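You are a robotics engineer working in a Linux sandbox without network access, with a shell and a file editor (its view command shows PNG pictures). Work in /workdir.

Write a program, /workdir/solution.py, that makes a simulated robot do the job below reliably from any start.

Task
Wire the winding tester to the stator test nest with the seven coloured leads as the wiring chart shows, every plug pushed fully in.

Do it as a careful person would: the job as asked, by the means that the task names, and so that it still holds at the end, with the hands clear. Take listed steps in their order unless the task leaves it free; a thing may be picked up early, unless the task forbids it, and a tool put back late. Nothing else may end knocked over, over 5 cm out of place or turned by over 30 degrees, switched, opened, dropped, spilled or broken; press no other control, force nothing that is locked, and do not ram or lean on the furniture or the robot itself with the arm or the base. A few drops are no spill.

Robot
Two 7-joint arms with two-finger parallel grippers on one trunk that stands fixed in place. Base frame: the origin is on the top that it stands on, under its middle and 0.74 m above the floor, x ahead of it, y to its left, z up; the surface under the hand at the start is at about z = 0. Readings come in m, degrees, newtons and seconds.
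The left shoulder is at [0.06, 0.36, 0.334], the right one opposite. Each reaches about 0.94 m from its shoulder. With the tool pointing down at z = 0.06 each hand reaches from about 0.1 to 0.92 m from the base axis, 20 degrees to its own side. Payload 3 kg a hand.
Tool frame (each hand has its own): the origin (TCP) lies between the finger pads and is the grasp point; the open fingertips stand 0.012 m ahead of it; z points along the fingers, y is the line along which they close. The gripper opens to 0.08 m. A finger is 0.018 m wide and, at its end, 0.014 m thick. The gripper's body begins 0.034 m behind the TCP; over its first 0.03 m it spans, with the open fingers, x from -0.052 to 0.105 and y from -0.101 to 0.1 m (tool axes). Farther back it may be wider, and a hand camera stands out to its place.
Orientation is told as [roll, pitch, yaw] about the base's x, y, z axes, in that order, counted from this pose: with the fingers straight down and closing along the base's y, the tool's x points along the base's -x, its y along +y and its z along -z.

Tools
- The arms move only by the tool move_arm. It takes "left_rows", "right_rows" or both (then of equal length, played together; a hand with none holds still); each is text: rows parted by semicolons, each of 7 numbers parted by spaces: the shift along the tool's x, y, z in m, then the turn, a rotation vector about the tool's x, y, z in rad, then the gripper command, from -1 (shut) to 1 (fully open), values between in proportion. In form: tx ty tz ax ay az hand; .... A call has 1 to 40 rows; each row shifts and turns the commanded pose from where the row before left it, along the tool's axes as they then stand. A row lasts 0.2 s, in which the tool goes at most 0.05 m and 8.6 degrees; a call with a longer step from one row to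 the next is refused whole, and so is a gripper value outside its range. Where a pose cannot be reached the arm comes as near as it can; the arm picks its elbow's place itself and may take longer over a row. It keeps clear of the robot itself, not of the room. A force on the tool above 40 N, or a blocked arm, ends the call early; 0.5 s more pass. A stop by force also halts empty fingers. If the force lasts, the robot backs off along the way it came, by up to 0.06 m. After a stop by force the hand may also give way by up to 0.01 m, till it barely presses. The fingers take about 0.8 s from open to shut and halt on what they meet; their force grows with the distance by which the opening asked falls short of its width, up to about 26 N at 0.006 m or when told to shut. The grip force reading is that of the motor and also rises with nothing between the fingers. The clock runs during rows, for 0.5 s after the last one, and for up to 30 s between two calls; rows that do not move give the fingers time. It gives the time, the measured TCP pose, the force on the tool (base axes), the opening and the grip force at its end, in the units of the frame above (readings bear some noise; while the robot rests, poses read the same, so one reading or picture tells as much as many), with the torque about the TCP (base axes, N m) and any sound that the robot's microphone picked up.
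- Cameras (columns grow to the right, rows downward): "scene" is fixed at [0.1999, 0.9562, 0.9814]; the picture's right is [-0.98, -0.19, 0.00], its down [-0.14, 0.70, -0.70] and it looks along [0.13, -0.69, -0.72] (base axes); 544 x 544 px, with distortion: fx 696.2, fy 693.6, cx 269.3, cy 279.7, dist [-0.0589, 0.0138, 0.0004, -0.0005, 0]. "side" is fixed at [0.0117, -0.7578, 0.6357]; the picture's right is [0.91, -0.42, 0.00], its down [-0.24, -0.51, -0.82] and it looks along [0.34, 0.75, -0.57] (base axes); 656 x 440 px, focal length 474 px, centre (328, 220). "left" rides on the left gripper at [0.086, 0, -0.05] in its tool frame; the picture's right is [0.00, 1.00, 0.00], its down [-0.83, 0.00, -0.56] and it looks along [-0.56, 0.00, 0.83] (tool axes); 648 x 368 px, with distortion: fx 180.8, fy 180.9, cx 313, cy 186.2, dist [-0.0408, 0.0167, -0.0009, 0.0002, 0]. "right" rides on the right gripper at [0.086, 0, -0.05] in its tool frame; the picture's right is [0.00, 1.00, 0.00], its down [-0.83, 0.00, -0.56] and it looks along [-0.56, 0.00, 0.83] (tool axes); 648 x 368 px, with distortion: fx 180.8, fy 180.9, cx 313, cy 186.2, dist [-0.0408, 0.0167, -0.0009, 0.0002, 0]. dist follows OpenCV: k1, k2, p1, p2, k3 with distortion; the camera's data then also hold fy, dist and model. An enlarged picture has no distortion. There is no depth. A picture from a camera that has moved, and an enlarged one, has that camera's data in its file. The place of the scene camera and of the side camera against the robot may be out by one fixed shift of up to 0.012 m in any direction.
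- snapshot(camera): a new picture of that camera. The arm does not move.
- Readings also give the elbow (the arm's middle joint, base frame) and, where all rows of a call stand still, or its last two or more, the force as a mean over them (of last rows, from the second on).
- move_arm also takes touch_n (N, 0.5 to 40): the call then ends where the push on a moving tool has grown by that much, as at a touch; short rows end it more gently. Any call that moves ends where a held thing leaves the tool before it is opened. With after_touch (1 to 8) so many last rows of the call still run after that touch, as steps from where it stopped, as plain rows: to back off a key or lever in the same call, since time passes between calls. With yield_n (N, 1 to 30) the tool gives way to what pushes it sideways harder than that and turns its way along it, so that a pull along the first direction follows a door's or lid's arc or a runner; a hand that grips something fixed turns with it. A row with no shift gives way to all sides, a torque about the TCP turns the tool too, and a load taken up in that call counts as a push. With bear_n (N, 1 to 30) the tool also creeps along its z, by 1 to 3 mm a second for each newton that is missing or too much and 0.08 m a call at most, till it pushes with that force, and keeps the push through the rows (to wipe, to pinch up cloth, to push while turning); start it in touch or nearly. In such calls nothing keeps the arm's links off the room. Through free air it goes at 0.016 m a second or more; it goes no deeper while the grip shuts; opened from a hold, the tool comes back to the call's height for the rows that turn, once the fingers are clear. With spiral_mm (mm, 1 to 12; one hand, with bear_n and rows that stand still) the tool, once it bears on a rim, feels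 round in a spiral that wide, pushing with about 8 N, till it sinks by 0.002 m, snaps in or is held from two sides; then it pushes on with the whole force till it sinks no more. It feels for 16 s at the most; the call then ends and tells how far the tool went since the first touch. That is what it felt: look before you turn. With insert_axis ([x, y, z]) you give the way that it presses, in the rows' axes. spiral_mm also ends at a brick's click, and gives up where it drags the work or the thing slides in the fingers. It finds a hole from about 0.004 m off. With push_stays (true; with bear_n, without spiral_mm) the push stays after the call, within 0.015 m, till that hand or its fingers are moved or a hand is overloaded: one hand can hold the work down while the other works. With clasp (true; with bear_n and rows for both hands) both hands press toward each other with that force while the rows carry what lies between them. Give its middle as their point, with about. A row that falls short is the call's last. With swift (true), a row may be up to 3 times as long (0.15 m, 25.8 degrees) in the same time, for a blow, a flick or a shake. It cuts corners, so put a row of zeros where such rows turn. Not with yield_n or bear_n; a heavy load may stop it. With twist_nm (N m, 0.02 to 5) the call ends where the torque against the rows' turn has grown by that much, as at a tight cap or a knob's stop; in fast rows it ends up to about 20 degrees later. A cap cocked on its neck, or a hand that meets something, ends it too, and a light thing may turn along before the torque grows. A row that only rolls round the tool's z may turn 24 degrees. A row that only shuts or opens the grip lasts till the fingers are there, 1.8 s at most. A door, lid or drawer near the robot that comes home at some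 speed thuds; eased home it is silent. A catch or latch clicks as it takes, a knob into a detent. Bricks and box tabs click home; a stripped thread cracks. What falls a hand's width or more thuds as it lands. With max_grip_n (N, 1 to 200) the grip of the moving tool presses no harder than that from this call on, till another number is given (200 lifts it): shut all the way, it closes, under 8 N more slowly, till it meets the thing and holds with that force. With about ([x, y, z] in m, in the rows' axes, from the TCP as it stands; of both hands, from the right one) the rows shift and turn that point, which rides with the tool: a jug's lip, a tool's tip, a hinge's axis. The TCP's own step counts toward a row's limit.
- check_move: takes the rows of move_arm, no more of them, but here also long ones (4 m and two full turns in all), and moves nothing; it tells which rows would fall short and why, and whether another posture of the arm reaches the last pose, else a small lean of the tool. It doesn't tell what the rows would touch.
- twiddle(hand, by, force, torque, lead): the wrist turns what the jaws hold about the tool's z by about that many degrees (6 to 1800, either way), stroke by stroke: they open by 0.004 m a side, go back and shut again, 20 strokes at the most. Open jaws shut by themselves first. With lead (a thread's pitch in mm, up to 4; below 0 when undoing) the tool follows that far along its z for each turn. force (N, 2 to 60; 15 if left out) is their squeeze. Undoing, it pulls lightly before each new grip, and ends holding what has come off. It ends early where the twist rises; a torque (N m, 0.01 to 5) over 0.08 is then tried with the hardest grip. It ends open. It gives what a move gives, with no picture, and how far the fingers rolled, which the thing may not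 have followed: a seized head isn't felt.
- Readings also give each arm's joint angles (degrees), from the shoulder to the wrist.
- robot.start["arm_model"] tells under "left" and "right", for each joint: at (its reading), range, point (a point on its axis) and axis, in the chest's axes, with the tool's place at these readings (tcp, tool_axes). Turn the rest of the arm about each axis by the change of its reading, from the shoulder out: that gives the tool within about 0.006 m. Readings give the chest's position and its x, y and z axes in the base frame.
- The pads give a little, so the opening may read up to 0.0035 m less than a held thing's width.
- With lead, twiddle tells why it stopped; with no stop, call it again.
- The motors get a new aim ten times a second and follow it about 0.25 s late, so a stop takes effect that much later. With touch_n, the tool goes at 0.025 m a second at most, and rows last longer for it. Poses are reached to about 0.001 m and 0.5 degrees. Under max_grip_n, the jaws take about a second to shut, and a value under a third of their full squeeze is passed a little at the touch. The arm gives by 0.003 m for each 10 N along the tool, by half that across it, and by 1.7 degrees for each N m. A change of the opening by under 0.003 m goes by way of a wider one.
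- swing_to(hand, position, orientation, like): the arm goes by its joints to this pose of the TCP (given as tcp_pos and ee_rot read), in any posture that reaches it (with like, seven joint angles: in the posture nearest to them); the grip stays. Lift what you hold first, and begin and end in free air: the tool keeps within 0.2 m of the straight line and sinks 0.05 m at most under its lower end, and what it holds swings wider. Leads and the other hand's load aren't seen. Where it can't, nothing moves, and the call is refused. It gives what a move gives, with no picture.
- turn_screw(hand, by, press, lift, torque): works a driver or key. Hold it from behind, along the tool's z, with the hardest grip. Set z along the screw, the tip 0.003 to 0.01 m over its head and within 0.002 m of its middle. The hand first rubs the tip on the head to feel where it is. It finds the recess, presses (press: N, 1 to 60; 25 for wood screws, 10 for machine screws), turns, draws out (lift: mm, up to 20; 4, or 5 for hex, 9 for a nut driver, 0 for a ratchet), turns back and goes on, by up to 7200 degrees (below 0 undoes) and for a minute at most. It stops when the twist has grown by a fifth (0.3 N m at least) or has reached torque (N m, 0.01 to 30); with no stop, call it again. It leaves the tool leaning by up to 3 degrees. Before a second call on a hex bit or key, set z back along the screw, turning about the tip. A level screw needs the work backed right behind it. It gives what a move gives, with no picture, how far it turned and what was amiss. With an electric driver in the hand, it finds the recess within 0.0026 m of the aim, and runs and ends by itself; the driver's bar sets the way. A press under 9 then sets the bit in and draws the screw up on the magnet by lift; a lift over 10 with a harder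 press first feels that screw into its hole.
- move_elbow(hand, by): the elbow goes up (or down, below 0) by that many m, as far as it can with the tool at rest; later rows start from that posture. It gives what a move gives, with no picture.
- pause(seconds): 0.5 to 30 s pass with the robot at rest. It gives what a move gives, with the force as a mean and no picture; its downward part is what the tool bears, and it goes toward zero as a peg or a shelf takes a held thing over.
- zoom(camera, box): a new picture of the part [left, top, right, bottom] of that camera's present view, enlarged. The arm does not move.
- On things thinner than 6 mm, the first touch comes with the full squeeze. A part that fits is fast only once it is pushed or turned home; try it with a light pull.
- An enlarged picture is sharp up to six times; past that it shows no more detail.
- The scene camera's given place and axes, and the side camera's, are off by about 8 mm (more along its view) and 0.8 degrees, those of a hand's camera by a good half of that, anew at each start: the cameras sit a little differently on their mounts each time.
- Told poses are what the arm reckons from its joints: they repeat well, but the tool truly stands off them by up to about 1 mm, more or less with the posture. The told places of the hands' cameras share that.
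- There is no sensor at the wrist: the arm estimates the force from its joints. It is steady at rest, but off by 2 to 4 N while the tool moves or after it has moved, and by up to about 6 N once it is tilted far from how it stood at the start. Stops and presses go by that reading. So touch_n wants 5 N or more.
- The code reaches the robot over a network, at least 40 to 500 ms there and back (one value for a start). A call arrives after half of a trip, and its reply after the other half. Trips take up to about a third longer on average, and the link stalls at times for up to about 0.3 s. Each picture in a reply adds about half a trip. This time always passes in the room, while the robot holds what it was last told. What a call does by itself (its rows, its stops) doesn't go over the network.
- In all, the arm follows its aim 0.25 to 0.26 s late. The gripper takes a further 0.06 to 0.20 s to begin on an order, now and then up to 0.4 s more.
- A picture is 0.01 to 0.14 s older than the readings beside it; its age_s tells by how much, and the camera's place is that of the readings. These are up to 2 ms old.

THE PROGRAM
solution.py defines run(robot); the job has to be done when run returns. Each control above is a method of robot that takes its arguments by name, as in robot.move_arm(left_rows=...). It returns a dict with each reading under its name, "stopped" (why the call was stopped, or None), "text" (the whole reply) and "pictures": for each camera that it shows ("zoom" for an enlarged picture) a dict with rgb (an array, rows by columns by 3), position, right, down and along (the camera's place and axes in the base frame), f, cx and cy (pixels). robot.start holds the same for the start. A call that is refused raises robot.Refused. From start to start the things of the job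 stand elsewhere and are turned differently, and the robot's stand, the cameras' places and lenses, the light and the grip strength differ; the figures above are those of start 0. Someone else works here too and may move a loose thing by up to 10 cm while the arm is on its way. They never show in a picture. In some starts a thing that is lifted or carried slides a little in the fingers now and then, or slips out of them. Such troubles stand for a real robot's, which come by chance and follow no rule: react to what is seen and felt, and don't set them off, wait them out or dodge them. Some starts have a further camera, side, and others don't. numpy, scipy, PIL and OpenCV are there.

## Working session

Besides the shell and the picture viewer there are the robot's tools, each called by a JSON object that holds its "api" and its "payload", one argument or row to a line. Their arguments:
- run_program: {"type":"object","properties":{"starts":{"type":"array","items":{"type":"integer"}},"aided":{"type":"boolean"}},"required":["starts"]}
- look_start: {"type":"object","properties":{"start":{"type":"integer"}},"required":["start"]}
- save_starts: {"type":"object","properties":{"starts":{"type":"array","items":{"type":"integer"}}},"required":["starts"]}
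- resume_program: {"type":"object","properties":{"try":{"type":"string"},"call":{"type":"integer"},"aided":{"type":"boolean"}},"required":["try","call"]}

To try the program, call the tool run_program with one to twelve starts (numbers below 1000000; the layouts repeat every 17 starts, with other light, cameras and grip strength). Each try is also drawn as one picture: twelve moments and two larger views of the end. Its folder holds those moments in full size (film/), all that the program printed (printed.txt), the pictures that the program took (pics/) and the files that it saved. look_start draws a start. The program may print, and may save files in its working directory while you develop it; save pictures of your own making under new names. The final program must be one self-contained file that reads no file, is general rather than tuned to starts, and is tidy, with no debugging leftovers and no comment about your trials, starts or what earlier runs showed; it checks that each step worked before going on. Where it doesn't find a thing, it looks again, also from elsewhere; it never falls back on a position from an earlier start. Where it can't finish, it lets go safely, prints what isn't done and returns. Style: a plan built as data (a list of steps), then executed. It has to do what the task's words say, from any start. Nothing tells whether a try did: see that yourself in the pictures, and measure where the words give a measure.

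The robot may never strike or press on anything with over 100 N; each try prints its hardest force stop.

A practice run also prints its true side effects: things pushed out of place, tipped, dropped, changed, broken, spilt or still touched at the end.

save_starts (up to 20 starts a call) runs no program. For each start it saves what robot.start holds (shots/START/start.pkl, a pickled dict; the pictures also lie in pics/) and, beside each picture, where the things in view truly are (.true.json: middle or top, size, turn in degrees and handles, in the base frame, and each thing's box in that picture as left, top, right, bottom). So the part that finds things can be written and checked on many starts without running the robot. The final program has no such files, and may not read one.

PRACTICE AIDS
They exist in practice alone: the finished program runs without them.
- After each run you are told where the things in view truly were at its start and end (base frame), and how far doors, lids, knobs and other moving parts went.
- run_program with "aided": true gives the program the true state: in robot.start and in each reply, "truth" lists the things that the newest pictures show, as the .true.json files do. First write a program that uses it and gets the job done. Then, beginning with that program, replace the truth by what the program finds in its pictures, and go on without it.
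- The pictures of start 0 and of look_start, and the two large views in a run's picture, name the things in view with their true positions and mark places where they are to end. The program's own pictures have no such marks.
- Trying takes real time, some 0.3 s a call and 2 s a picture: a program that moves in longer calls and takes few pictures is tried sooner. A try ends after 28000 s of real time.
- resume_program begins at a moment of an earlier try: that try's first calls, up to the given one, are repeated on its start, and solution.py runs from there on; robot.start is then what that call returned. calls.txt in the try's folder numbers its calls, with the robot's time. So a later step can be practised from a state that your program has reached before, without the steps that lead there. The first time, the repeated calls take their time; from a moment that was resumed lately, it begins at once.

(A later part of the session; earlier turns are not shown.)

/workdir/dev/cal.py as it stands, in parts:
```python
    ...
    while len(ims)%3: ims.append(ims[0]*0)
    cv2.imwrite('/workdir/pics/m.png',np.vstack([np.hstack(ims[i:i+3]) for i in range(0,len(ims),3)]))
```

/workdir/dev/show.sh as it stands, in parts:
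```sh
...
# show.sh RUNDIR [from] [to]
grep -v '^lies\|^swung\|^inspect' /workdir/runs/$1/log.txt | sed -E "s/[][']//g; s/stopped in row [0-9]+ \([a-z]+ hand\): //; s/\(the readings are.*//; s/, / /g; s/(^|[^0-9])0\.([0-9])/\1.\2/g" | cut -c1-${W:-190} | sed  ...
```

{"api": "run_program", "payload": {
  "starts": [73,90,44,47,51,35,37,38,41,42,48,49]
}}

```text
start 73: the program ran to its end; ended at 1759 s after 866 calls; force stops 0; side effects: none; picture: runs/020_start73/film.png
truly, at the start (base frame, m): white test lead middle [0.18, -0.281, 0.003]; white plug middle [0.221, -0.016, 0.006], turned -52.0 degrees; white plug middle [0.18, -0.55, 0.006], turned 180.0 degrees; red test lead middle [0.175, -0.06, 0.003]; red plug middle [0.115, 0.203, 0.006], turned 79.0 degrees; red plug middle [0.24, -0.323, 0.006], turned 130.0 degrees; green test lead middle [0.378, -0.314, 0.003]; green plug middle [0.413, -0.046, 0.006], turned 101.0 degrees; green plug middle [0.346, -0.582, 0.006], turned 4.0 degrees; black test lead middle [0.26, -0.16, 0.003]; black plug middle [0.211, 0.106, 0.006], turned -167.0 degrees; black plug middle [0.307, -0.425, 0.006], turned 48.0 degrees; yellow test lead middle [0.35, -0.101, 0.003]; yellow plug middle [0.29, 0.163, 0.006], turned -173.0 degrees; yellow plug middle [0.427, -0.359, 0.006], turned -167.0 degrees; orange test lead middle [0.362, -0.108, 0.004]
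truly, at the end (base frame, m): white test lead middle [0.356, -0.224, 0.027]; white plug middle [0.433, -0.06, 0.045], turned -74.0 degrees; white plug middle [0.433, -0.404, 0.045], turned 90.0 degrees; red test lead middle [0.306, -0.103, 0.021]; red plug middle [0.433, 0.036, 0.045], turned -47.0 degrees; red plug middle [0.433, -0.244, 0.045], turned -120.0 degrees; green test lead middle [0.312, -0.21, 0.026]; green plug middle [0.433, -0.156, 0.045], turned -83.0 degrees; green plug middle [0.433, -0.34, 0.045], turned -106.0 degrees; black test lead middle [0.355, -0.273, 0.025]; black plug middle [0.433, -0.092, 0.045], turned -89.0 degrees; black plug middle [0.433, -0.436, 0.045], turned -90.0 degrees; yellow test lead middle [0.323, -0.106, 0.017]; yellow plug middle [0.433, 0.004, 0.045], turned 89.0 degrees; yellow plug middle [0.433, -0.276, 0.045], turned 91.0 degrees; orange test lead middle [0.355, -0.202, 0.024]
All seven leads are in, every plug fully.

start 90: the program ran to its end; ended at 1766 s after 875 calls; force stops 0; side effects: none; picture: runs/020_start90/film.png
truly, at the start (base frame, m): white test lead middle [0.18, -0.281, 0.003]; white plug middle [0.221, -0.016, 0.006], turned -52.0 degrees; white plug middle [0.18, -0.55, 0.006], turned 180.0 degrees; red test lead middle [0.175, -0.06, 0.003]; red plug middle [0.115, 0.203, 0.006], turned 79.0 degrees; red plug middle [0.24, -0.323, 0.006], turned 130.0 degrees; green test lead middle [0.378, -0.314, 0.003]; green plug middle [0.413, -0.046, 0.006], turned 101.0 degrees; green plug middle [0.346, -0.582, 0.006], turned 4.0 degrees; black test lead middle [0.26, -0.16, 0.003]; black plug middle [0.211, 0.106, 0.006], turned -167.0 degrees; black plug middle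 [0.307, -0.425, 0.006], turned 48.0 degrees; yellow test lead middle [0.35, -0.101, 0.003]; yellow plug middle [0.29, 0.163, 0.006], turned -173.0 degrees; yellow plug middle [0.427, -0.359, 0.006], turned -167.0 degrees; orange test lead middle [0.362, -0.108, 0.004]
truly, at the end (base frame, m): white test lead middle [0.321, -0.236, 0.025]; white plug middle [0.433, -0.06, 0.045], turned 59.0 degrees; white plug middle [0.433, -0.404, 0.045], turned -136.0 degrees; red test lead middle [0.306, -0.102, 0.022]; red plug middle [0.433, 0.036, 0.045], turned 77.0 degrees; red plug middle [0.433, -0.244, 0.045], turned -104.0 degrees; green test lead middle [0.307, -0.265, 0.015]; green plug middle [0.433, -0.156, 0.045], turned -87.0 degrees; green plug middle [0.433, -0.34, 0.045], turned -88.0 degrees; black test lead middle [0.329, -0.258, 0.026]; black plug middle [0.433, -0.092, 0.045], turned 91.0 degrees; black plug middle [0.433, -0.436, 0.045], turned -90.0 degrees; yellow test lead middle [0.319, -0.118, 0.027]; yellow plug middle [0.433, 0.004, 0.045], turned 89.0 degrees; yellow plug middle [0.433, -0.276, 0.045], turned 104.0 degrees; orange test lead middle [0.305, -0.249, 0.019]
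All seven leads are in, every plug fully.

start 44: the program ran to its end; ended at 1156 s after 651 calls; force stops 0; side effects: none; picture: runs/020_start44/film.png
truly, at the start (base frame, m): white test lead middle [0.197, 0.156, 0.003]; white plug middle [0.182, 0.425, 0.006], turned 174.0 degrees; white plug middle [0.213, -0.114, 0.006], turned 119.0 degrees; red test lead middle [0.24, 0.133, 0.005]; red plug middle [0.256, 0.4, 0.006], turned 169.0 degrees; red plug middle [0.277, -0.133, 0.006], turned 11.0 degrees; green test lead middle [0.25, 0.057, 0.004]; green plug middle [0.269, 0.326, 0.006], turned 180.0 degrees; green plug middle [0.241, -0.211, 0.006], turned 5.0 degrees; black test lead middle [0.435, 0.206, 0.003]; black plug middle [0.449, 0.476, 0.006], turned 171.0 degrees; black plug middle [0.421, -0.063, 0.006], turned 130.0 degrees; yellow test lead middle [0.317, 0.04, 0.003]; yellow plug middle [0.329, 0.31, 0.006], turned 174.0 degrees; yellow plug middle [0.307, -0.23, 0.006], turned 171.0 degrees; orange test lead middle [0.366, 0.159, 0.003]
truly, at the end (base frame, m): white test lead middle [0.317, 0.068, 0.024]; white plug middle [0.433, 0.24, 0.045], turned -80.0 degrees; white plug middle [0.433, -0.104, 0.045], turned 166.0 degrees; red test lead middle [0.308, 0.196, 0.022]; red plug middle [0.433, 0.336, 0.045], turned 90.0 degrees; red plug middle [0.433, 0.056, 0.045], turned -57.0 degrees; green test lead middle [0.31, 0.068, 0.024]; green plug middle [0.433, 0.144, 0.045], turned 90.0 degrees; green plug middle [0.433, -0.04, 0.045], turned 91.0 degrees; black test lead middle [0.325, 0.046, 0.017]; black plug middle [0.433, 0.208, 0.045], turned -91.0 degrees; black plug middle [0.433, -0.136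, 0.045], turned -90.0 degrees; yellow test lead middle [0.322, 0.131, 0.023]; yellow plug middle [0.433, 0.304, 0.045], turned -92.0 degrees; yellow plug middle [0.433, 0.024, 0.045], turned -106.0 degrees; orange test lead middle [0.327, 0.013, 0.019]
All seven leads are in, every plug fully.

start 47: the program ran to its end; ended at 1744 s after 881 calls; force stops 0; side effects: none; picture: runs/020_start47/film.png
truly, at the start (base frame, m): white test lead middle [0.184, 0.151, 0.003]; white plug middle [0.196, 0.421, 0.006], turned 170.0 degrees; white plug middle [0.171, -0.118, 0.006], turned 133.0 degrees; red test lead middle [0.234, 0.233, 0.003]; red plug middle [0.278, 0.499, 0.006], turned 30.0 degrees; red plug middle [0.189, -0.034, 0.006], turned 130.0 degrees; green test lead middle [0.274, 0.056, 0.003]; green plug middle [0.269, 0.326, 0.006], turned 177.0 degrees; green plug middle [0.281, -0.214, 0.006], turned 168.0 degrees; black test lead middle [0.431, 0.019, 0.003]; black plug middle [0.421, 0.289, 0.006], turned 175.0 degrees; black plug middle [0.441, -0.251, 0.006], turned 117.0 degrees; yellow test lead middle [0.325, 0.12, 0.003]; yellow plug middle [0.324, 0.389, 0.006], turned 177.0 degrees; yellow plug middle [0.327, -0.151, 0.006], turned 174.0 degrees; orange test lead middle [0.407, 0.201, 0.003]
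truly, at the end (base frame, m): white test lead middle [0.321, 0.066, 0.027]; white plug middle [0.433, 0.24, 0.045], turned 90.0 degrees; white plug middle [0.433, -0.104, 0.045], turned 90.0 degrees; red test lead middle [0.307, 0.198, 0.021]; red plug middle [0.433, 0.336, 0.045], turned 139.0 degrees; red plug middle [0.433, 0.056, 0.045], turned -73.0 degrees; green test lead middle [0.299, 0.061, 0.018]; green plug middle [0.433, 0.144, 0.045], turned -84.0 degrees; green plug middle [0.433, -0.04, 0.045], turned -117.0 degrees; black test lead middle [0.325, 0.033, 0.016]; black plug middle [0.433, 0.208, 0.045], turned -28.0 degrees; black plug middle [0.433, -0.136, 0.045], turned -109.0 degrees; yellow test lead middle [0.356, 0.158, 0.024]; yellow plug middle [0.433, 0.304, 0.045], turned 91.0 degrees; yellow plug middle [0.433, 0.024, 0.045], turned 90.0 degrees; orange test lead middle [0.35, 0.091, 0.014]
All seven leads are in, every plug fully.

start 51: the program ran to its end; ended at 1120 s after 632 calls; force stops 0; side effects: none; picture: runs/020_start51/film.png
truly, at the start (base frame, m): white test lead middle [0.135, 0.035, 0.003]; white plug middle [0.187, 0.3, 0.006], turned 160.0 degrees; white plug middle [0.083, -0.23, 0.006], turned 108.0 degrees; red test lead middle [0.212, -0.038, 0.003]; red plug middle [0.243, 0.228, 0.006], turned -159.0 degrees; red plug middle [0.19, -0.307, 0.006], turned -21.0 degrees; green test lead middle [0.241, -0.123, 0.003]; green plug middle [0.163, 0.133, 0.006], turned -156.0 degrees; green plug middle [0.291, -0.386, 0.006], turned 18.0 degrees; black test lead middle [0.306, 0.008, 0.003]; black plug middle [0.305, 0.278, 0.006], turned 173.0 degrees; black plug middle [0.308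, -0.262, 0.006], turned 84.0 degrees; yellow test lead middle [0.329, -0.08, 0.003]; yellow plug middle [0.327, 0.19, 0.006], turned 8.0 degrees; yellow plug middle [0.33, -0.35, 0.006], turned 166.0 degrees; orange test lead middle [0.386, 0.091, 0.003]
truly, at the end (base frame, m): white test lead middle [0.318, -0.08, 0.029]; white plug middle [0.433, 0.09, 0.045], turned -90.0 degrees; white plug middle [0.433, -0.254, 0.045], turned -90.0 degrees; red test lead middle [0.306, 0.048, 0.022]; red plug middle [0.433, 0.186, 0.045], turned 76.0 degrees; red plug middle [0.433, -0.094, 0.045], turned 45.0 degrees; green test lead middle [0.298, -0.105, 0.019]; green plug middle [0.433, -0.006, 0.045], turned -110.0 degrees; green plug middle [0.433, -0.19, 0.045], turned -155.0 degrees; black test lead middle [0.329, -0.095, 0.024]; black plug middle [0.433, 0.058, 0.045], turned 90.0 degrees; black plug middle [0.433, -0.286, 0.045], turned 90.0 degrees; yellow test lead middle [0.319, -0.007, 0.02]; yellow plug middle [0.433, 0.154, 0.045], turned -81.0 degrees; yellow plug middle [0.433, -0.126, 0.046], turned 19.0 degrees; orange test lead middle [0.319, -0.06, 0.018]
All seven leads are in, every plug fully.

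start 35: the program ran to its end; ended at 1657 s after 909 calls; force stops 0; side effects: none; picture: runs/020_start35/film.png
truly, at the start (base frame, m): white test lead middle [0.167, 0.065, 0.003]; white plug middle [0.192, 0.334, 0.006], turned 168.0 degrees; white plug middle [0.143, -0.204, 0.006], turned 130.0 degrees; red test lead middle [0.254, 0.06, 0.003]; red plug middle [0.254, 0.33, 0.006], turned 39.0 degrees; red plug middle [0.253, -0.21, 0.006], turned 140.0 degrees; green test lead middle [0.265, -0.04, 0.003]; green plug middle [0.266, 0.23, 0.006], turned 176.0 degrees; green plug middle [0.266, -0.31, 0.006], turned 166.0 degrees; black test lead middle [0.296, 0.095, 0.003]; black plug middle [0.301, 0.366, 0.006], turned 173.0 degrees; black plug middle [0.292, -0.174, 0.006], turned 132.0 degrees; yellow test lead middle [0.424, -0.045, 0.003]; yellow plug middle [0.419, 0.225, 0.006], turned 177.0 degrees; yellow plug middle [0.43, -0.315, 0.006], turned 175.0 degrees; orange test lead middle [0.376, 0.121, 0.003]
truly, at the end (base frame, m): white test lead middle [0.322, -0.035, 0.03]; white plug middle [0.433, 0.14, 0.045], turned -57.0 degrees; white plug middle [0.433, -0.204, 0.045], turned -115.0 degrees; red test lead middle [0.308, 0.1, 0.021]; red plug middle [0.433, 0.236, 0.045], turned 72.0 degrees; red plug middle [0.433, -0.044, 0.045], turned -104.0 degrees; green test lead middle [0.306, -0.041, 0.022]; green plug middle [0.433, 0.044, 0.045], turned -78.0 degrees; green plug middle [0.433, -0.141, 0.045], turned -89.0 degrees; black test lead middle [0.326, -0.066, 0.028]; black plug middle [0.433, 0.108, 0.045], turned 91.0 degrees; black plug middle [0.433, -0.236, 0.045], turned 90.0 degrees; yellow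 test lead middle [0.315, 0.053, 0.023]; yellow plug middle [0.433, 0.204, 0.045], turned 91.0 degrees; yellow plug middle [0.433, -0.076, 0.045], turned 89.0 degrees; orange test lead middle [0.302, -0.043, 0.022]
All seven leads are in, every plug fully.

start 37: the program ran to its end; ended at 1085 s after 574 calls; force stops 0; side effects: none; picture: runs/020_start37/film.png
truly, at the start (base frame, m): white test lead middle [0.2, 0.048, 0.003]; white plug middle [0.208, 0.318, 0.006], turned 171.0 degrees; white plug middle [0.192, -0.222, 0.006], turned 134.0 degrees; red test lead middle [0.237, 0.04, 0.003]; red plug middle [0.243, 0.31, 0.006], turned 38.0 degrees; red plug middle [0.231, -0.23, 0.006], turned 138.0 degrees; green test lead middle [0.26, -0.044, 0.003]; green plug middle [0.264, 0.226, 0.006], turned 175.0 degrees; green plug middle [0.257, -0.314, 0.006], turned 166.0 degrees; black test lead middle [0.293, 0.064, 0.003]; black plug middle [0.287, 0.334, 0.006], turned 175.0 degrees; black plug middle [0.301, -0.206, 0.006], turned 135.0 degrees; yellow test lead middle [0.33, -0.03, 0.003]; yellow plug middle [0.33, 0.24, 0.006], turned 178.0 degrees; yellow plug middle [0.33, -0.3, 0.006], turned 177.0 degrees; orange test lead middle [0.355, 0.05, 0.003]
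truly, at the end (base frame, m): white test lead middle [0.319, -0.034, 0.029]; white plug middle [0.433, 0.14, 0.045], turned 91.0 degrees; white plug middle [0.433, -0.204, 0.045], turned 90.0 degrees; red test lead middle [0.306, 0.098, 0.022]; red plug middle [0.433, 0.236, 0.045], turned 92.0 degrees; red plug middle [0.433, -0.044, 0.045], turned -126.0 degrees; green test lead middle [0.298, -0.043, 0.019]; green plug middle [0.433, 0.044, 0.045], turned 24.0 degrees; green plug middle [0.433, -0.14, 0.045], turned -103.0 degrees; black test lead middle [0.32, -0.065, 0.024]; black plug middle [0.433, 0.108, 0.045], turned -136.0 degrees; black plug middle [0.433, -0.236, 0.045], turned -90.0 degrees; yellow test lead middle [0.331, 0.033, 0.018]; yellow plug middle [0.433, 0.204, 0.045], turned -90.0 degrees; yellow plug middle [0.433, -0.076, 0.045], turned -116.0 degrees; orange test lead middle [0.315, -0.059, 0.016]
All seven leads are in, every plug fully.

start 38: the program ran to its end; ended at 2020 s after 1028 calls; force stops 0; side effects: none; picture: runs/020_start38/film.png
truly, at the start (base frame, m): white test lead middle [0.164, 0.006, 0.003]; white plug middle [0.168, 0.276, 0.006], turned 172.0 degrees; white plug middle [0.161, -0.264, 0.006], turned 135.0 degrees; red test lead middle [0.225, 0.083, 0.003]; red plug middle [0.255, 0.351, 0.006], turned 33.0 degrees; red plug middle [0.195, -0.185, 0.006], turned 133.0 degrees; green test lead middle [0.27, -0.065, 0.003]; green plug middle [0.281, 0.205, 0.006], turned 173.0 degrees; green plug middle [0.261, -0.335, 0.006], turned 164.0 degrees; black test lead middle [0.3, 0.089, 0.003]; black plug middle [0.298, 0.36, 0.006], turned 174.0 degrees; black plug middle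 [0.304, -0.18, 0.006], turned 134.0 degrees; yellow test lead middle [0.317, -0.045, 0.003]; yellow plug middle [0.317, 0.225, 0.006], turned 176.0 degrees; yellow plug middle [0.318, -0.315, 0.006], turned 174.0 degrees; orange test lead middle [0.422, 0.076, 0.003]
truly, at the end (base frame, m): white test lead middle [0.318, -0.031, 0.027]; white plug middle [0.433, 0.14, 0.045], turned 33.0 degrees; white plug middle [0.433, -0.204, 0.045], turned -80.0 degrees; red test lead middle [0.308, 0.095, 0.023]; red plug middle [0.433, 0.236, 0.045], turned 47.0 degrees; red plug middle [0.433, -0.044, 0.045], turned -47.0 degrees; green test lead middle [0.322, -0.07, 0.022]; green plug middle [0.433, 0.044, 0.045], turned -90.0 degrees; green plug middle [0.433, -0.14, 0.045], turned 149.0 degrees; black test lead middle [0.32, -0.063, 0.024]; black plug middle [0.433, 0.108, 0.045], turned -108.0 degrees; black plug middle [0.433, -0.236, 0.045], turned -75.0 degrees; yellow test lead middle [0.323, 0.027, 0.024]; yellow plug middle [0.433, 0.204, 0.045], turned -90.0 degrees; yellow plug middle [0.433, -0.076, 0.045], turned -90.0 degrees; orange test lead middle [0.312, -0.038, 0.015]
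All seven leads are in, every plug fully.

start 41: the program ran to its end; ended at 2028 s after 1002 calls; force stops 6, the hardest at 59 N; side effects: none; picture: runs/020_start41/film.png
truly, at the start (base frame, m): white test lead middle [0.193, 0.078, 0.003]; white plug middle [0.207, 0.347, 0.006], turned 170.0 degrees; white plug middle [0.18, -0.192, 0.006], turned 133.0 degrees; red test lead middle [0.207, 0.003, 0.003]; red plug middle [0.225, 0.272, 0.006], turned 36.0 degrees; red plug middle [0.188, -0.266, 0.006], turned 136.0 degrees; green test lead middle [0.262, -0.025, 0.003]; green plug middle [0.272, 0.244, 0.006], turned 174.0 degrees; green plug middle [0.253, -0.295, 0.006], turned 164.0 degrees; black test lead middle [0.298, 0.067, 0.003]; black plug middle [0.288, 0.337, 0.006], turned 176.0 degrees; black plug middle [0.309, -0.203, 0.006], turned 136.0 degrees; yellow test lead middle [0.335, -0.066, 0.003]; yellow plug middle [0.324, 0.203, 0.006], turned 179.0 degrees; yellow plug middle [0.346, -0.336, 0.006], turned 176.0 degrees; orange test lead middle [0.413, 0.057, 0.003]
truly, at the end (base frame, m): white test lead middle [0.323, -0.033, 0.024]; white plug middle [0.433, 0.14, 0.045], turned 68.0 degrees; white plug middle [0.433, -0.204, 0.045], turned 108.0 degrees; red test lead middle [0.309, 0.082, 0.019]; red plug middle [0.433, 0.236, 0.045], turned 52.0 degrees; red plug middle [0.433, -0.044, 0.045], turned -77.0 degrees; green test lead middle [0.299, -0.059, 0.017]; green plug middle [0.433, 0.044, 0.045], turned 47.0 degrees; green plug middle [0.433, -0.14, 0.045], turned 107.0 degrees; black test lead middle [0.33, -0.077, 0.021]; black plug middle [0.433, 0.108, 0.045], turned -90.0 degrees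; black plug middle [0.433, -0.236, 0.045], turned -90.0 degrees; yellow test lead middle [0.319, 0.08, 0.037]; yellow plug middle [0.433, 0.204, 0.045], turned -90.0 degrees; yellow plug middle [0.433, -0.076, 0.045], turned -90.0 degrees; orange test lead middle [0.323, -0.004, 0.023]
All seven leads are in, every plug fully.

start 42: the program ran to its end; ended at 1148 s after 559 calls; force stops 0; side effects: none; picture: runs/020_start42/film.png
truly, at the start (base frame, m): white test lead middle [0.219, -0.106, 0.003]; white plug middle [0.221, 0.164, 0.006], turned 171.0 degrees; white plug middle [0.217, -0.376, 0.006], turned 110.0 degrees; red test lead middle [0.298, 0.105, 0.003]; red plug middle [0.334, 0.371, 0.006], turned 35.0 degrees; red plug middle [0.24, -0.155, 0.006], turned 177.0 degrees; green test lead middle [0.201, 0.044, 0.003]; green plug middle [0.215, 0.313, 0.006], turned 172.0 degrees; green plug middle [0.188, -0.226, 0.006], turned 160.0 degrees; black test lead middle [0.294, 0.012, 0.004]; black plug middle [0.276, 0.278, 0.006], turned -5.0 degrees; black plug middle [0.283, -0.252, 0.006], turned 167.0 degrees; yellow test lead middle [0.393, -0.104, 0.003]; yellow plug middle [0.403, 0.165, 0.006], turned 171.0 degrees; yellow plug middle [0.38, -0.374, 0.006], turned 170.0 degrees; orange test lead middle [0.418, 0.053, 0.003]
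truly, at the end (base frame, m): white test lead middle [0.319, -0.031, 0.027]; white plug middle [0.433, 0.14, 0.045], turned -112.0 degrees; white plug middle [0.433, -0.204, 0.045], turned -68.0 degrees; red test lead middle [0.319, 0.089, 0.022]; red plug middle [0.433, 0.236, 0.045], turned -90.0 degrees; red plug middle [0.433, -0.044, 0.045], turned 115.0 degrees; green test lead middle [0.296, -0.053, 0.022]; green plug middle [0.433, 0.044, 0.045], turned 118.0 degrees; green plug middle [0.433, -0.14, 0.045], turned -123.0 degrees; black test lead middle [0.328, -0.045, 0.021]; black plug middle [0.433, 0.108, 0.045], turned -90.0 degrees; black plug middle [0.433, -0.236, 0.045], turned -90.0 degrees; yellow test lead middle [0.32, 0.033, 0.018]; yellow plug middle [0.433, 0.204, 0.045], turned -90.0 degrees; yellow plug middle [0.433, -0.076, 0.045], turned 92.0 degrees; orange test lead middle [0.308, -0.063, 0.018]
All seven leads are in, every plug fully.

start 48: the program ran to its end; ended at 1127 s after 628 calls; force stops 1, the hardest at 40 N; side effects: none; picture: runs/020_start48/film.png
truly, at the start (base frame, m): white test lead middle [0.205, -0.02, 0.003]; white plug middle [0.17, 0.248, 0.006], turned 179.0 degrees; white plug middle [0.236, -0.288, 0.006], turned 62.0 degrees; red test lead middle [0.207, 0.123, 0.003]; red plug middle [0.224, 0.391, 0.006], turned -1.0 degrees; red plug middle [0.147, -0.136, 0.006], turned 162.0 degrees; green test lead middle [0.273, 0.005, 0.003]; green plug middle [0.271, 0.275, 0.006], turned 176.0 degrees; green plug middle [0.276, -0.265, 0.006], turned 167.0 degrees; black test lead middle [0.315, 0.154, 0.003]; black plug middle [0.326, 0.424, 0.006], turned 171.0 degrees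; black plug middle [0.305, -0.116, 0.006], turned 131.0 degrees; yellow test lead middle [0.387, -0.066, 0.004]; yellow plug middle [0.378, 0.201, 0.007], turned 11.0 degrees; yellow plug middle [0.386, -0.333, 0.006], turned -170.0 degrees; orange test lead middle [0.348, 0.071, 0.003]
truly, at the end (base frame, m): white test lead middle [0.319, 0.02, 0.028]; white plug middle [0.433, 0.19, 0.045], turned -25.0 degrees; white plug middle [0.433, -0.154, 0.045], turned -27.0 degrees; red test lead middle [0.308, 0.141, 0.021]; red plug middle [0.433, 0.286, 0.045], turned -91.0 degrees; red plug middle [0.433, 0.006, 0.045], turned 133.0 degrees; green test lead middle [0.311, 0.003, 0.019]; green plug middle [0.433, 0.094, 0.045], turned -4.0 degrees; green plug middle [0.433, -0.09, 0.045], turned 98.0 degrees; black test lead middle [0.341, -0.002, 0.023]; black plug middle [0.433, 0.158, 0.045], turned -28.0 degrees; black plug middle [0.433, -0.186, 0.045], turned -90.0 degrees; yellow test lead middle [0.322, 0.081, 0.022]; yellow plug middle [0.433, 0.254, 0.045], turned -90.0 degrees; yellow plug middle [0.433, -0.026, 0.045], turned -90.0 degrees; orange test lead middle [0.314, 0.034, 0.02]
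All seven leads are in, every plug fully.

start 49: the program ran to its end; ended at 1513 s after 757 calls; force stops 1, the hardest at 40 N; side effects: none; picture: runs/020_start49/film.png
truly, at the start (base frame, m): white test lead middle [0.171, -0.148, 0.003]; white plug middle [0.186, 0.12, 0.006], turned 176.0 degrees; white plug middle [0.164, -0.418, 0.006], turned 42.0 degrees; red test lead middle [0.192, -0.011, 0.003]; red plug middle [0.226, 0.257, 0.006], turned 149.0 degrees; red plug middle [0.156, -0.278, 0.006], turned -37.0 degrees; green test lead middle [0.247, -0.09, 0.003]; green plug middle [0.262, 0.179, 0.006], turned 172.0 degrees; green plug middle [0.232, -0.36, 0.006], turned 163.0 degrees; black test lead middle [0.298, -0.08, 0.003]; black plug middle [0.302, 0.19, 0.006], turned 172.0 degrees; black plug middle [0.295, -0.349, 0.006], turned 109.0 degrees; yellow test lead middle [0.404, -0.039, 0.003]; yellow plug middle [0.4, 0.23, 0.006], turned 176.0 degrees; yellow plug middle [0.41, -0.31, 0.006], turned 174.0 degrees; orange test lead middle [0.353, -0.048, 0.003]
truly, at the end (base frame, m): white test lead middle [0.323, -0.116, 0.026]; white plug middle [0.433, 0.04, 0.045], turned 21.0 degrees; white plug middle [0.433, -0.304, 0.045], turned -92.0 degrees; red test lead middle [0.307, -0.003, 0.02]; red plug middle [0.433, 0.136, 0.045], turned -69.0 degrees; red plug middle [0.433, -0.144, 0.045], turned 92.0 degrees; green test lead middle [0.316, -0.118, 0.022]; green plug middle [0.433, -0.056, 0.045], turned 76.0 degrees; green plug middle [0.433, -0.24, 0.045], turned -90.0 degrees; black test lead middle [0.327, -0.153, 0.023]; black plug middle [0.433, 0.008, 0.045], turned -89.0 degrees;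 black plug middle [0.433, -0.336, 0.045], turned 75.0 degrees; yellow test lead middle [0.327, -0.02, 0.019]; yellow plug middle [0.433, 0.104, 0.045], turned 90.0 degrees; yellow plug middle [0.433, -0.176, 0.045], turned -89.0 degrees; orange test lead middle [0.349, -0.129, 0.023]
All seven leads are in, every plug fully.
```

```bash
cd /workdir; cp solution.py keep/v020.py; cp -r src keep/src020; for s in 73 90 44 47 51 35 37 38 41 42 48 49; do echo "== $s"; grep -E '^(LIMIT|short|FELT|swerve|unhook|TROUBLE|press|swing refused)' runs/020_start$s/log.txt | sed -E "s/[][']//g; s/stopped in row [0-9]+ \([a-z]+ hand\): //; s/\(the readings are.*//; s/, / /g; s/(^|[^0-9])0\.([0-9])/\1.\2/g" | cut -c1-175 | head -$([ $s = 41 ] && echo 40 || echo 14); done
```

```text
== 73
short lay_down shift connect execute Pose(.2371 -.1197 .115 y-132.0 p.1 r.0) Pose(.213 -.0575 .141 y-144.6 p.0 r.0) 47.6 16.7 21.0 135.0 -12.2 30.0 -53.5 5.8 -2.8 -3.7 the for
short lay_down shift connect execute Pose(.2378 -.1107 .1185 y-134.5 p.2 r.0) Pose(.213 -.0575 .141 y-144.6 p.0 r.0) 46.3 15.1 21.9 136.7 -11.7 29.8 -56.8 8.9 -5.0 -4.4 the fo
short lay_down shift connect execute Pose(.2403 -.1048 .1205 y-136.1 p-.1 r.7) Pose(.213 -.0575 .141 y-144.6 p.0 r.0) 45.3 14.1 22.3 138.1 -11.4 28.6 -59.1 9.8 -4.0 -4.3 the f
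TROUBLE the left arm stopped: the force on the tool changed by as much as was asked; the commanded pose now lies on the rows line as far along as the tool got
press green tester .0011
press orange nest .0063
press yellow nest .0037
press green nest .0011
press orange nest .0007
TROUBLE the fingers came down on something
short lay_down shift connect execute Pose(.2943 -.0523 .0883 y-70.8 p-9.2 r.2) Pose(.2379 .0003 .109 y-76.5 p.0 r.0) 62.7 14.5 -1.0 147.6 9.8 8.9 -18.7 2.8 -4.8 -.9 the force 
short lay_down shift connect execute Pose(.291 -.0504 .0906 y-71.3 p-8.8 r.1) Pose(.2379 .0003 .109 y-76.5 p.0 r.0) 62.6 13.7 -.8 148.0 9.4 9.7 -18.7 6.6 -10.0 -1.1 the force 
short lay_down shift connect execute Pose(.289 -.0499 .0932 y-71.6 p-8.6 r.1) Pose(.2379 .0003 .109 y-76.5 p.0 r.0) 62.7 13.1 -.9 148.3 9.0 10.2 -18.5 6.6 -9.0 -2.4 the force 
TROUBLE the left arm stopped: the force on the tool changed by as much as was asked; the commanded pose now lies on the rows line as far along as the tool got
== 90
short lay_down shift connect execute Pose(.2531 -.2307 .0901 y-100.4 p.7 r.1) Pose(.2121 -.2479 .1311 y-119.7 p.0 r.0) 53.3 34.4 19.3 110.2 -18.0 38.9 -16.7 4.5 4.0 -.7 the fo
short lay_down shift connect execute Pose(.2519 -.2308 .0967 y-104.2 p.9 r.3) Pose(.2121 -.2479 .1311 y-119.7 p.0 r.0) 52.7 33.7 20.1 110.3 -18.6 39.7 -19.8 8.7 3.6 -3.4 the f
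short lay_down shift connect execute Pose(.2519 -.2302 .1016 y-108.0 p1.2 r.7) Pose(.2121 -.2479 .1311 y-119.7 p.0 r.0) 52.2 33.1 20.8 110.5 -19.6 40.2 -22.8 7.3 4.5 -1.5 the 
TROUBLE the left arm stopped: the force on the tool changed by as much as was asked; the commanded pose now lies on the rows line as far along as the tool got
swerve .08 Pose(.2617 -.017 .1397 y-120.0 p-.3 r-.1) None
press blue nest .0046
press green tester .0012
== 44
== 47
short lay_down shift spread_leads execute Pose(.2566 -.0948 .1212 y-100.3 p.3 r.4) Pose(.2275 -.1222 .149 y-106.7 p.0 r.0) 40.6 14.0 24.9 138.1 -12.9 29.8 -24.3 .8 -1.0 -1.4 t
TROUBLE the left arm stopped: the held thing left the tool; the commanded pose is now the measured one
short descend pick plug_in connect Pose(.332 .5394 .0812 y75.6 p-15.7 r.2) Pose(.3326 .5395 .0405 y75.8 p-16.0 r.0) 3.4 3.7 -46.5 163.9 -86.2 6.0 118.4 1.4 .7 -.7 None
TROUBLE the left arm stopped: out of reach
short descend pick plug_in connect Pose(.3326 .5392 .0837 y75.5 p-16.0 r-.1) Pose(.3328 .5393 .0405 y75.8 p-16.0 r.0) -21.5 2.2 -21.8 164.0 -87.4 7.6 118.8 1.4 .0 -.5 None
TROUBLE the left arm stopped: out of reach
press orange nest .0054
swerve 0 Pose(.2764 .2562 .1396 y176.1 p.2 r-.1) None
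swerve 0 Pose(.2936 .2045 .14 y176.1 p.3 r-.2) None
TROUBLE the blue lead does not come to lie where its plug can be gripped
unhook right Pose(.3098 .3035 .14 y176.1 p.2 r-.2)
swerve 0 Pose(.2765 .2556 .1394 y176.1 p.2 r-.1) None
swerve 0 Pose(.2881 .3466 .0356 y176.1 p.3 r-.1) None
== 51
TROUBLE the fingers did not close on the blue plug alone
TROUBLE the fingers did not close on the blue plug alone
== 35
TROUBLE the sockets of the tester and the nest are not in view
swerve .08 Pose(.2719 .1841 .1404 y73.9 p.0 r-.2) None
swerve 0 Pose(.3144 .1515 .1403 y73.9 p.0 r-.1) None
TROUBLE the yellow lead does not come to lie where its plug can be gripped
press yellow nest .0056
TROUBLE the fingers missed the blue lead
TROUBLE the blue lead is out of the hands reach
unhook right Pose(.3268 .2333 .14 y111.7 p-.3 r-.4)
swerve 0 Pose(.2727 .2398 .1371 y111.1 p-.1 r.5) None
swerve 0 Pose(.3589 .2827 .1397 y112.1 p-.3 r-1.0) None
TROUBLE the blue lead is no longer there
TROUBLE the fingers missed the blue lead
TROUBLE the fingers missed the blue lead
swerve -.04 Pose(.2836 -.1904 .1403 y139.7 p.0 r.5) None
== 37
== 38
swerve .04 Pose(.2893 .1437 .1402 y234.7 p-.3 r.0) None
swerve 0 Pose(.2596 .1882 .1402 y234.7 p-.3 r.0) None
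TROUBLE the blue lead does not come to lie where its plug can be gripped
unhook right Pose(.2769 .2084 .14 y44.5 p.0 r.1)
swerve 0 Pose(.2634 .2644 .1405 y44.4 p-.1 r.1) None
swerve 0 Pose(.333 .1946 .1405 y44.9 p.0 r.1) None
TROUBLE the blue lead does not come to lie where its plug can be gripped
swing refused
== 41
swerve .04 Pose(.298 .0692 .1399 y229.7 p.0 r.1) None
swerve 0 Pose(.2724 .1168 .1401 y229.8 p.0 r.0) None
swerve .08 Pose(.2646 .0306 .1404 y225.9 p.2 r.2) None
swerve 0 Pose(.2424 .0792 .1396 y225.9 p.2 r.2) None
swerve 0 Pose(.1856 .0929 .1405 y225.9 p.2 r.2) None
swerve .04 Pose(.2799 .0277 .141 y218.7 p.4 r-.1) None
swerve 0 Pose(.2644 .0786 .1389 y218.7 p.5 r-.1) None
swerve 0 Pose(.2093 .0991 .1404 y218.7 p.5 r-.2) None
TROUBLE the fingers missed the orange lead
TROUBLE the fingers missed the orange lead
TROUBLE the orange lead is no longer there
unhook right Pose(.2245 .1586 .14 y174.1 p.2 r-.3)
swerve 0 Pose(.1888 .1113 .139 y173.9 p.1 r-.1) None
swerve 0 Pose(.1996 .2117 .1404 y174.3 p.3 r-.4) None
swerve 0 Pose(.2879 .0308 .1398 y197.7 p-.1 r-.3) None
swerve 0 Pose(.2921 .0837 .1405 y197.7 p-.1 r-.3) None
swerve 0 Pose(.2482 .1218 .1391 y197.7 p-.1 r-.3) None
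swerve 0 Pose(.2515 .1756 .1401 y197.7 p-.1 r-.3) None
TROUBLE the fingers missed the orange lead
short lay_down shift connect execute Pose(.2044 .0432 .1104 y214.4 p-.3 r.2) Pose(.2354 .0652 .071 y214.5 p.0 r.0) 54.4 6.4 15.2 150.9 -4.3 23.4 -141.0 -.1 1.1 -.2 the held th
TROUBLE the right arm stopped: the held thing left the tool; the commanded pose is now the measured one
FELT Pose(.3497 -.004 .2793 y-228.2 p.0 r-1.2) 3.0 -1.1 -7.3 the force on the tool changed by as much as was asked; the commanded pose now lies on the rows line as far along a
swerve 0 Pose(.2903 -.0166 .1436 y-228.7 p.1 r-.4) None
swerve 0 Pose(.2656 -.0638 .1399 y-228.7 p.1 r-.4) None
swerve 0 Pose(.2092 -.0744 .1412 y-228.7 p.1 r-.4) None
press blue tester .0006
press blue tester .0021
press yellow tester .0009
LIMIT move rise overlook survey Pose(.452 .1951 .2132 y-1.2 p12.6 r-.2) -6.2 -5.0 -13.1
TROUBLE the right arm stopped: stopped (right hand): the force on the tool passed its limit at 48 N 
LIMIT move rise let_go execute Pose(.4358 .1478 .2214 y-.4 p6.8 r-5.8) -5.2 9.0 -24.8
LIMIT move rise overlook survey Pose(.4289 .1515 .2266 y-.1 p7.3 r-5.8) -2.7 3.6 -12.9
TROUBLE the right arm stopped: stopped (right hand): the force on the tool passed its limit at 47 N 
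LIMIT move rise let_go execute Pose(.4204 .1386 .2315 y-.6 p4.4 r-6.7) -2.5 5.1 -15.0
press black tester .0053
press yellow nest .0026
press orange nest .0065
TROUBLE the fingers came down on something
== 42
press yellow nest .0052
== 48
press blue tester .0054
LIMIT move go leave_plug press Pose(.4351 .2218 .0816 y.2 p-16.1 r.2) .3 -.2 1.5
short leave_plug press inspect plug_in Pose(.4351 .2218 .0816 y.2 p-16.1 r.2) Pose(.425 .2226 .1724 y.2 p-15.8 r.3) 37.9 44.5 23.9 97.0 -48.1 41.2 91.0 .3 -.2 1.5 the force on
TROUBLE the right arm stopped: the force on the tool passed its limit at 40 N 
TROUBLE the fingers missed the black lead
== 49
LIMIT move go leave_plug plug_in Pose(.4353 -.3356 .0944 y-.2 p-15.6 r.2) -1.8 .7 -.9
short leave_plug plug_in connect execute Pose(.4353 -.3356 .0944 y-.2 p-15.6 r.2) Pose(.4258 -.3363 .1749 y-.3 p-15.7 r.4) 76.1 60.4 -19.1 64.6 2.7 50.4 65.5 -1.8 .7 -.9 the f
TROUBLE the left arm stopped: the force on the tool passed its limit at 40 N 
```

```bash
cd /workdir; cat > dev/ends.py <<'EOF'
import sys,glob,cv2,numpy as np
rows=[]
for s in sys.argv[2:]:
    fs=sorted(glob.glob(f'/workdir/runs/{sys.argv[1]}_start{s}/pics/*_zoom.png'),key=lambda f:int(f.split('/')[-1].split('_')[0]))[-4:]
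    r=np.hstack([cv2.resize(cv2.imread(f)[110:340][::-1,::-1],None,fx=.6,fy=.6,interpolation=cv2.INTER_AREA) for f in fs]); r=np.clip(r*1.25,0,255).astype(np.uint8)
    cv2.putText(r,s,(2,r.shape[0]-5),0,0.6,(0,0,255),2); rows.append(r)
cv2.imwrite('/workdir/pics/m.png',np.vstack(rows))
EOF
python3 dev/ends.py 020 73 90 44 47 51 35 37 38 41 42 48 49
```

```text
(no output)
```

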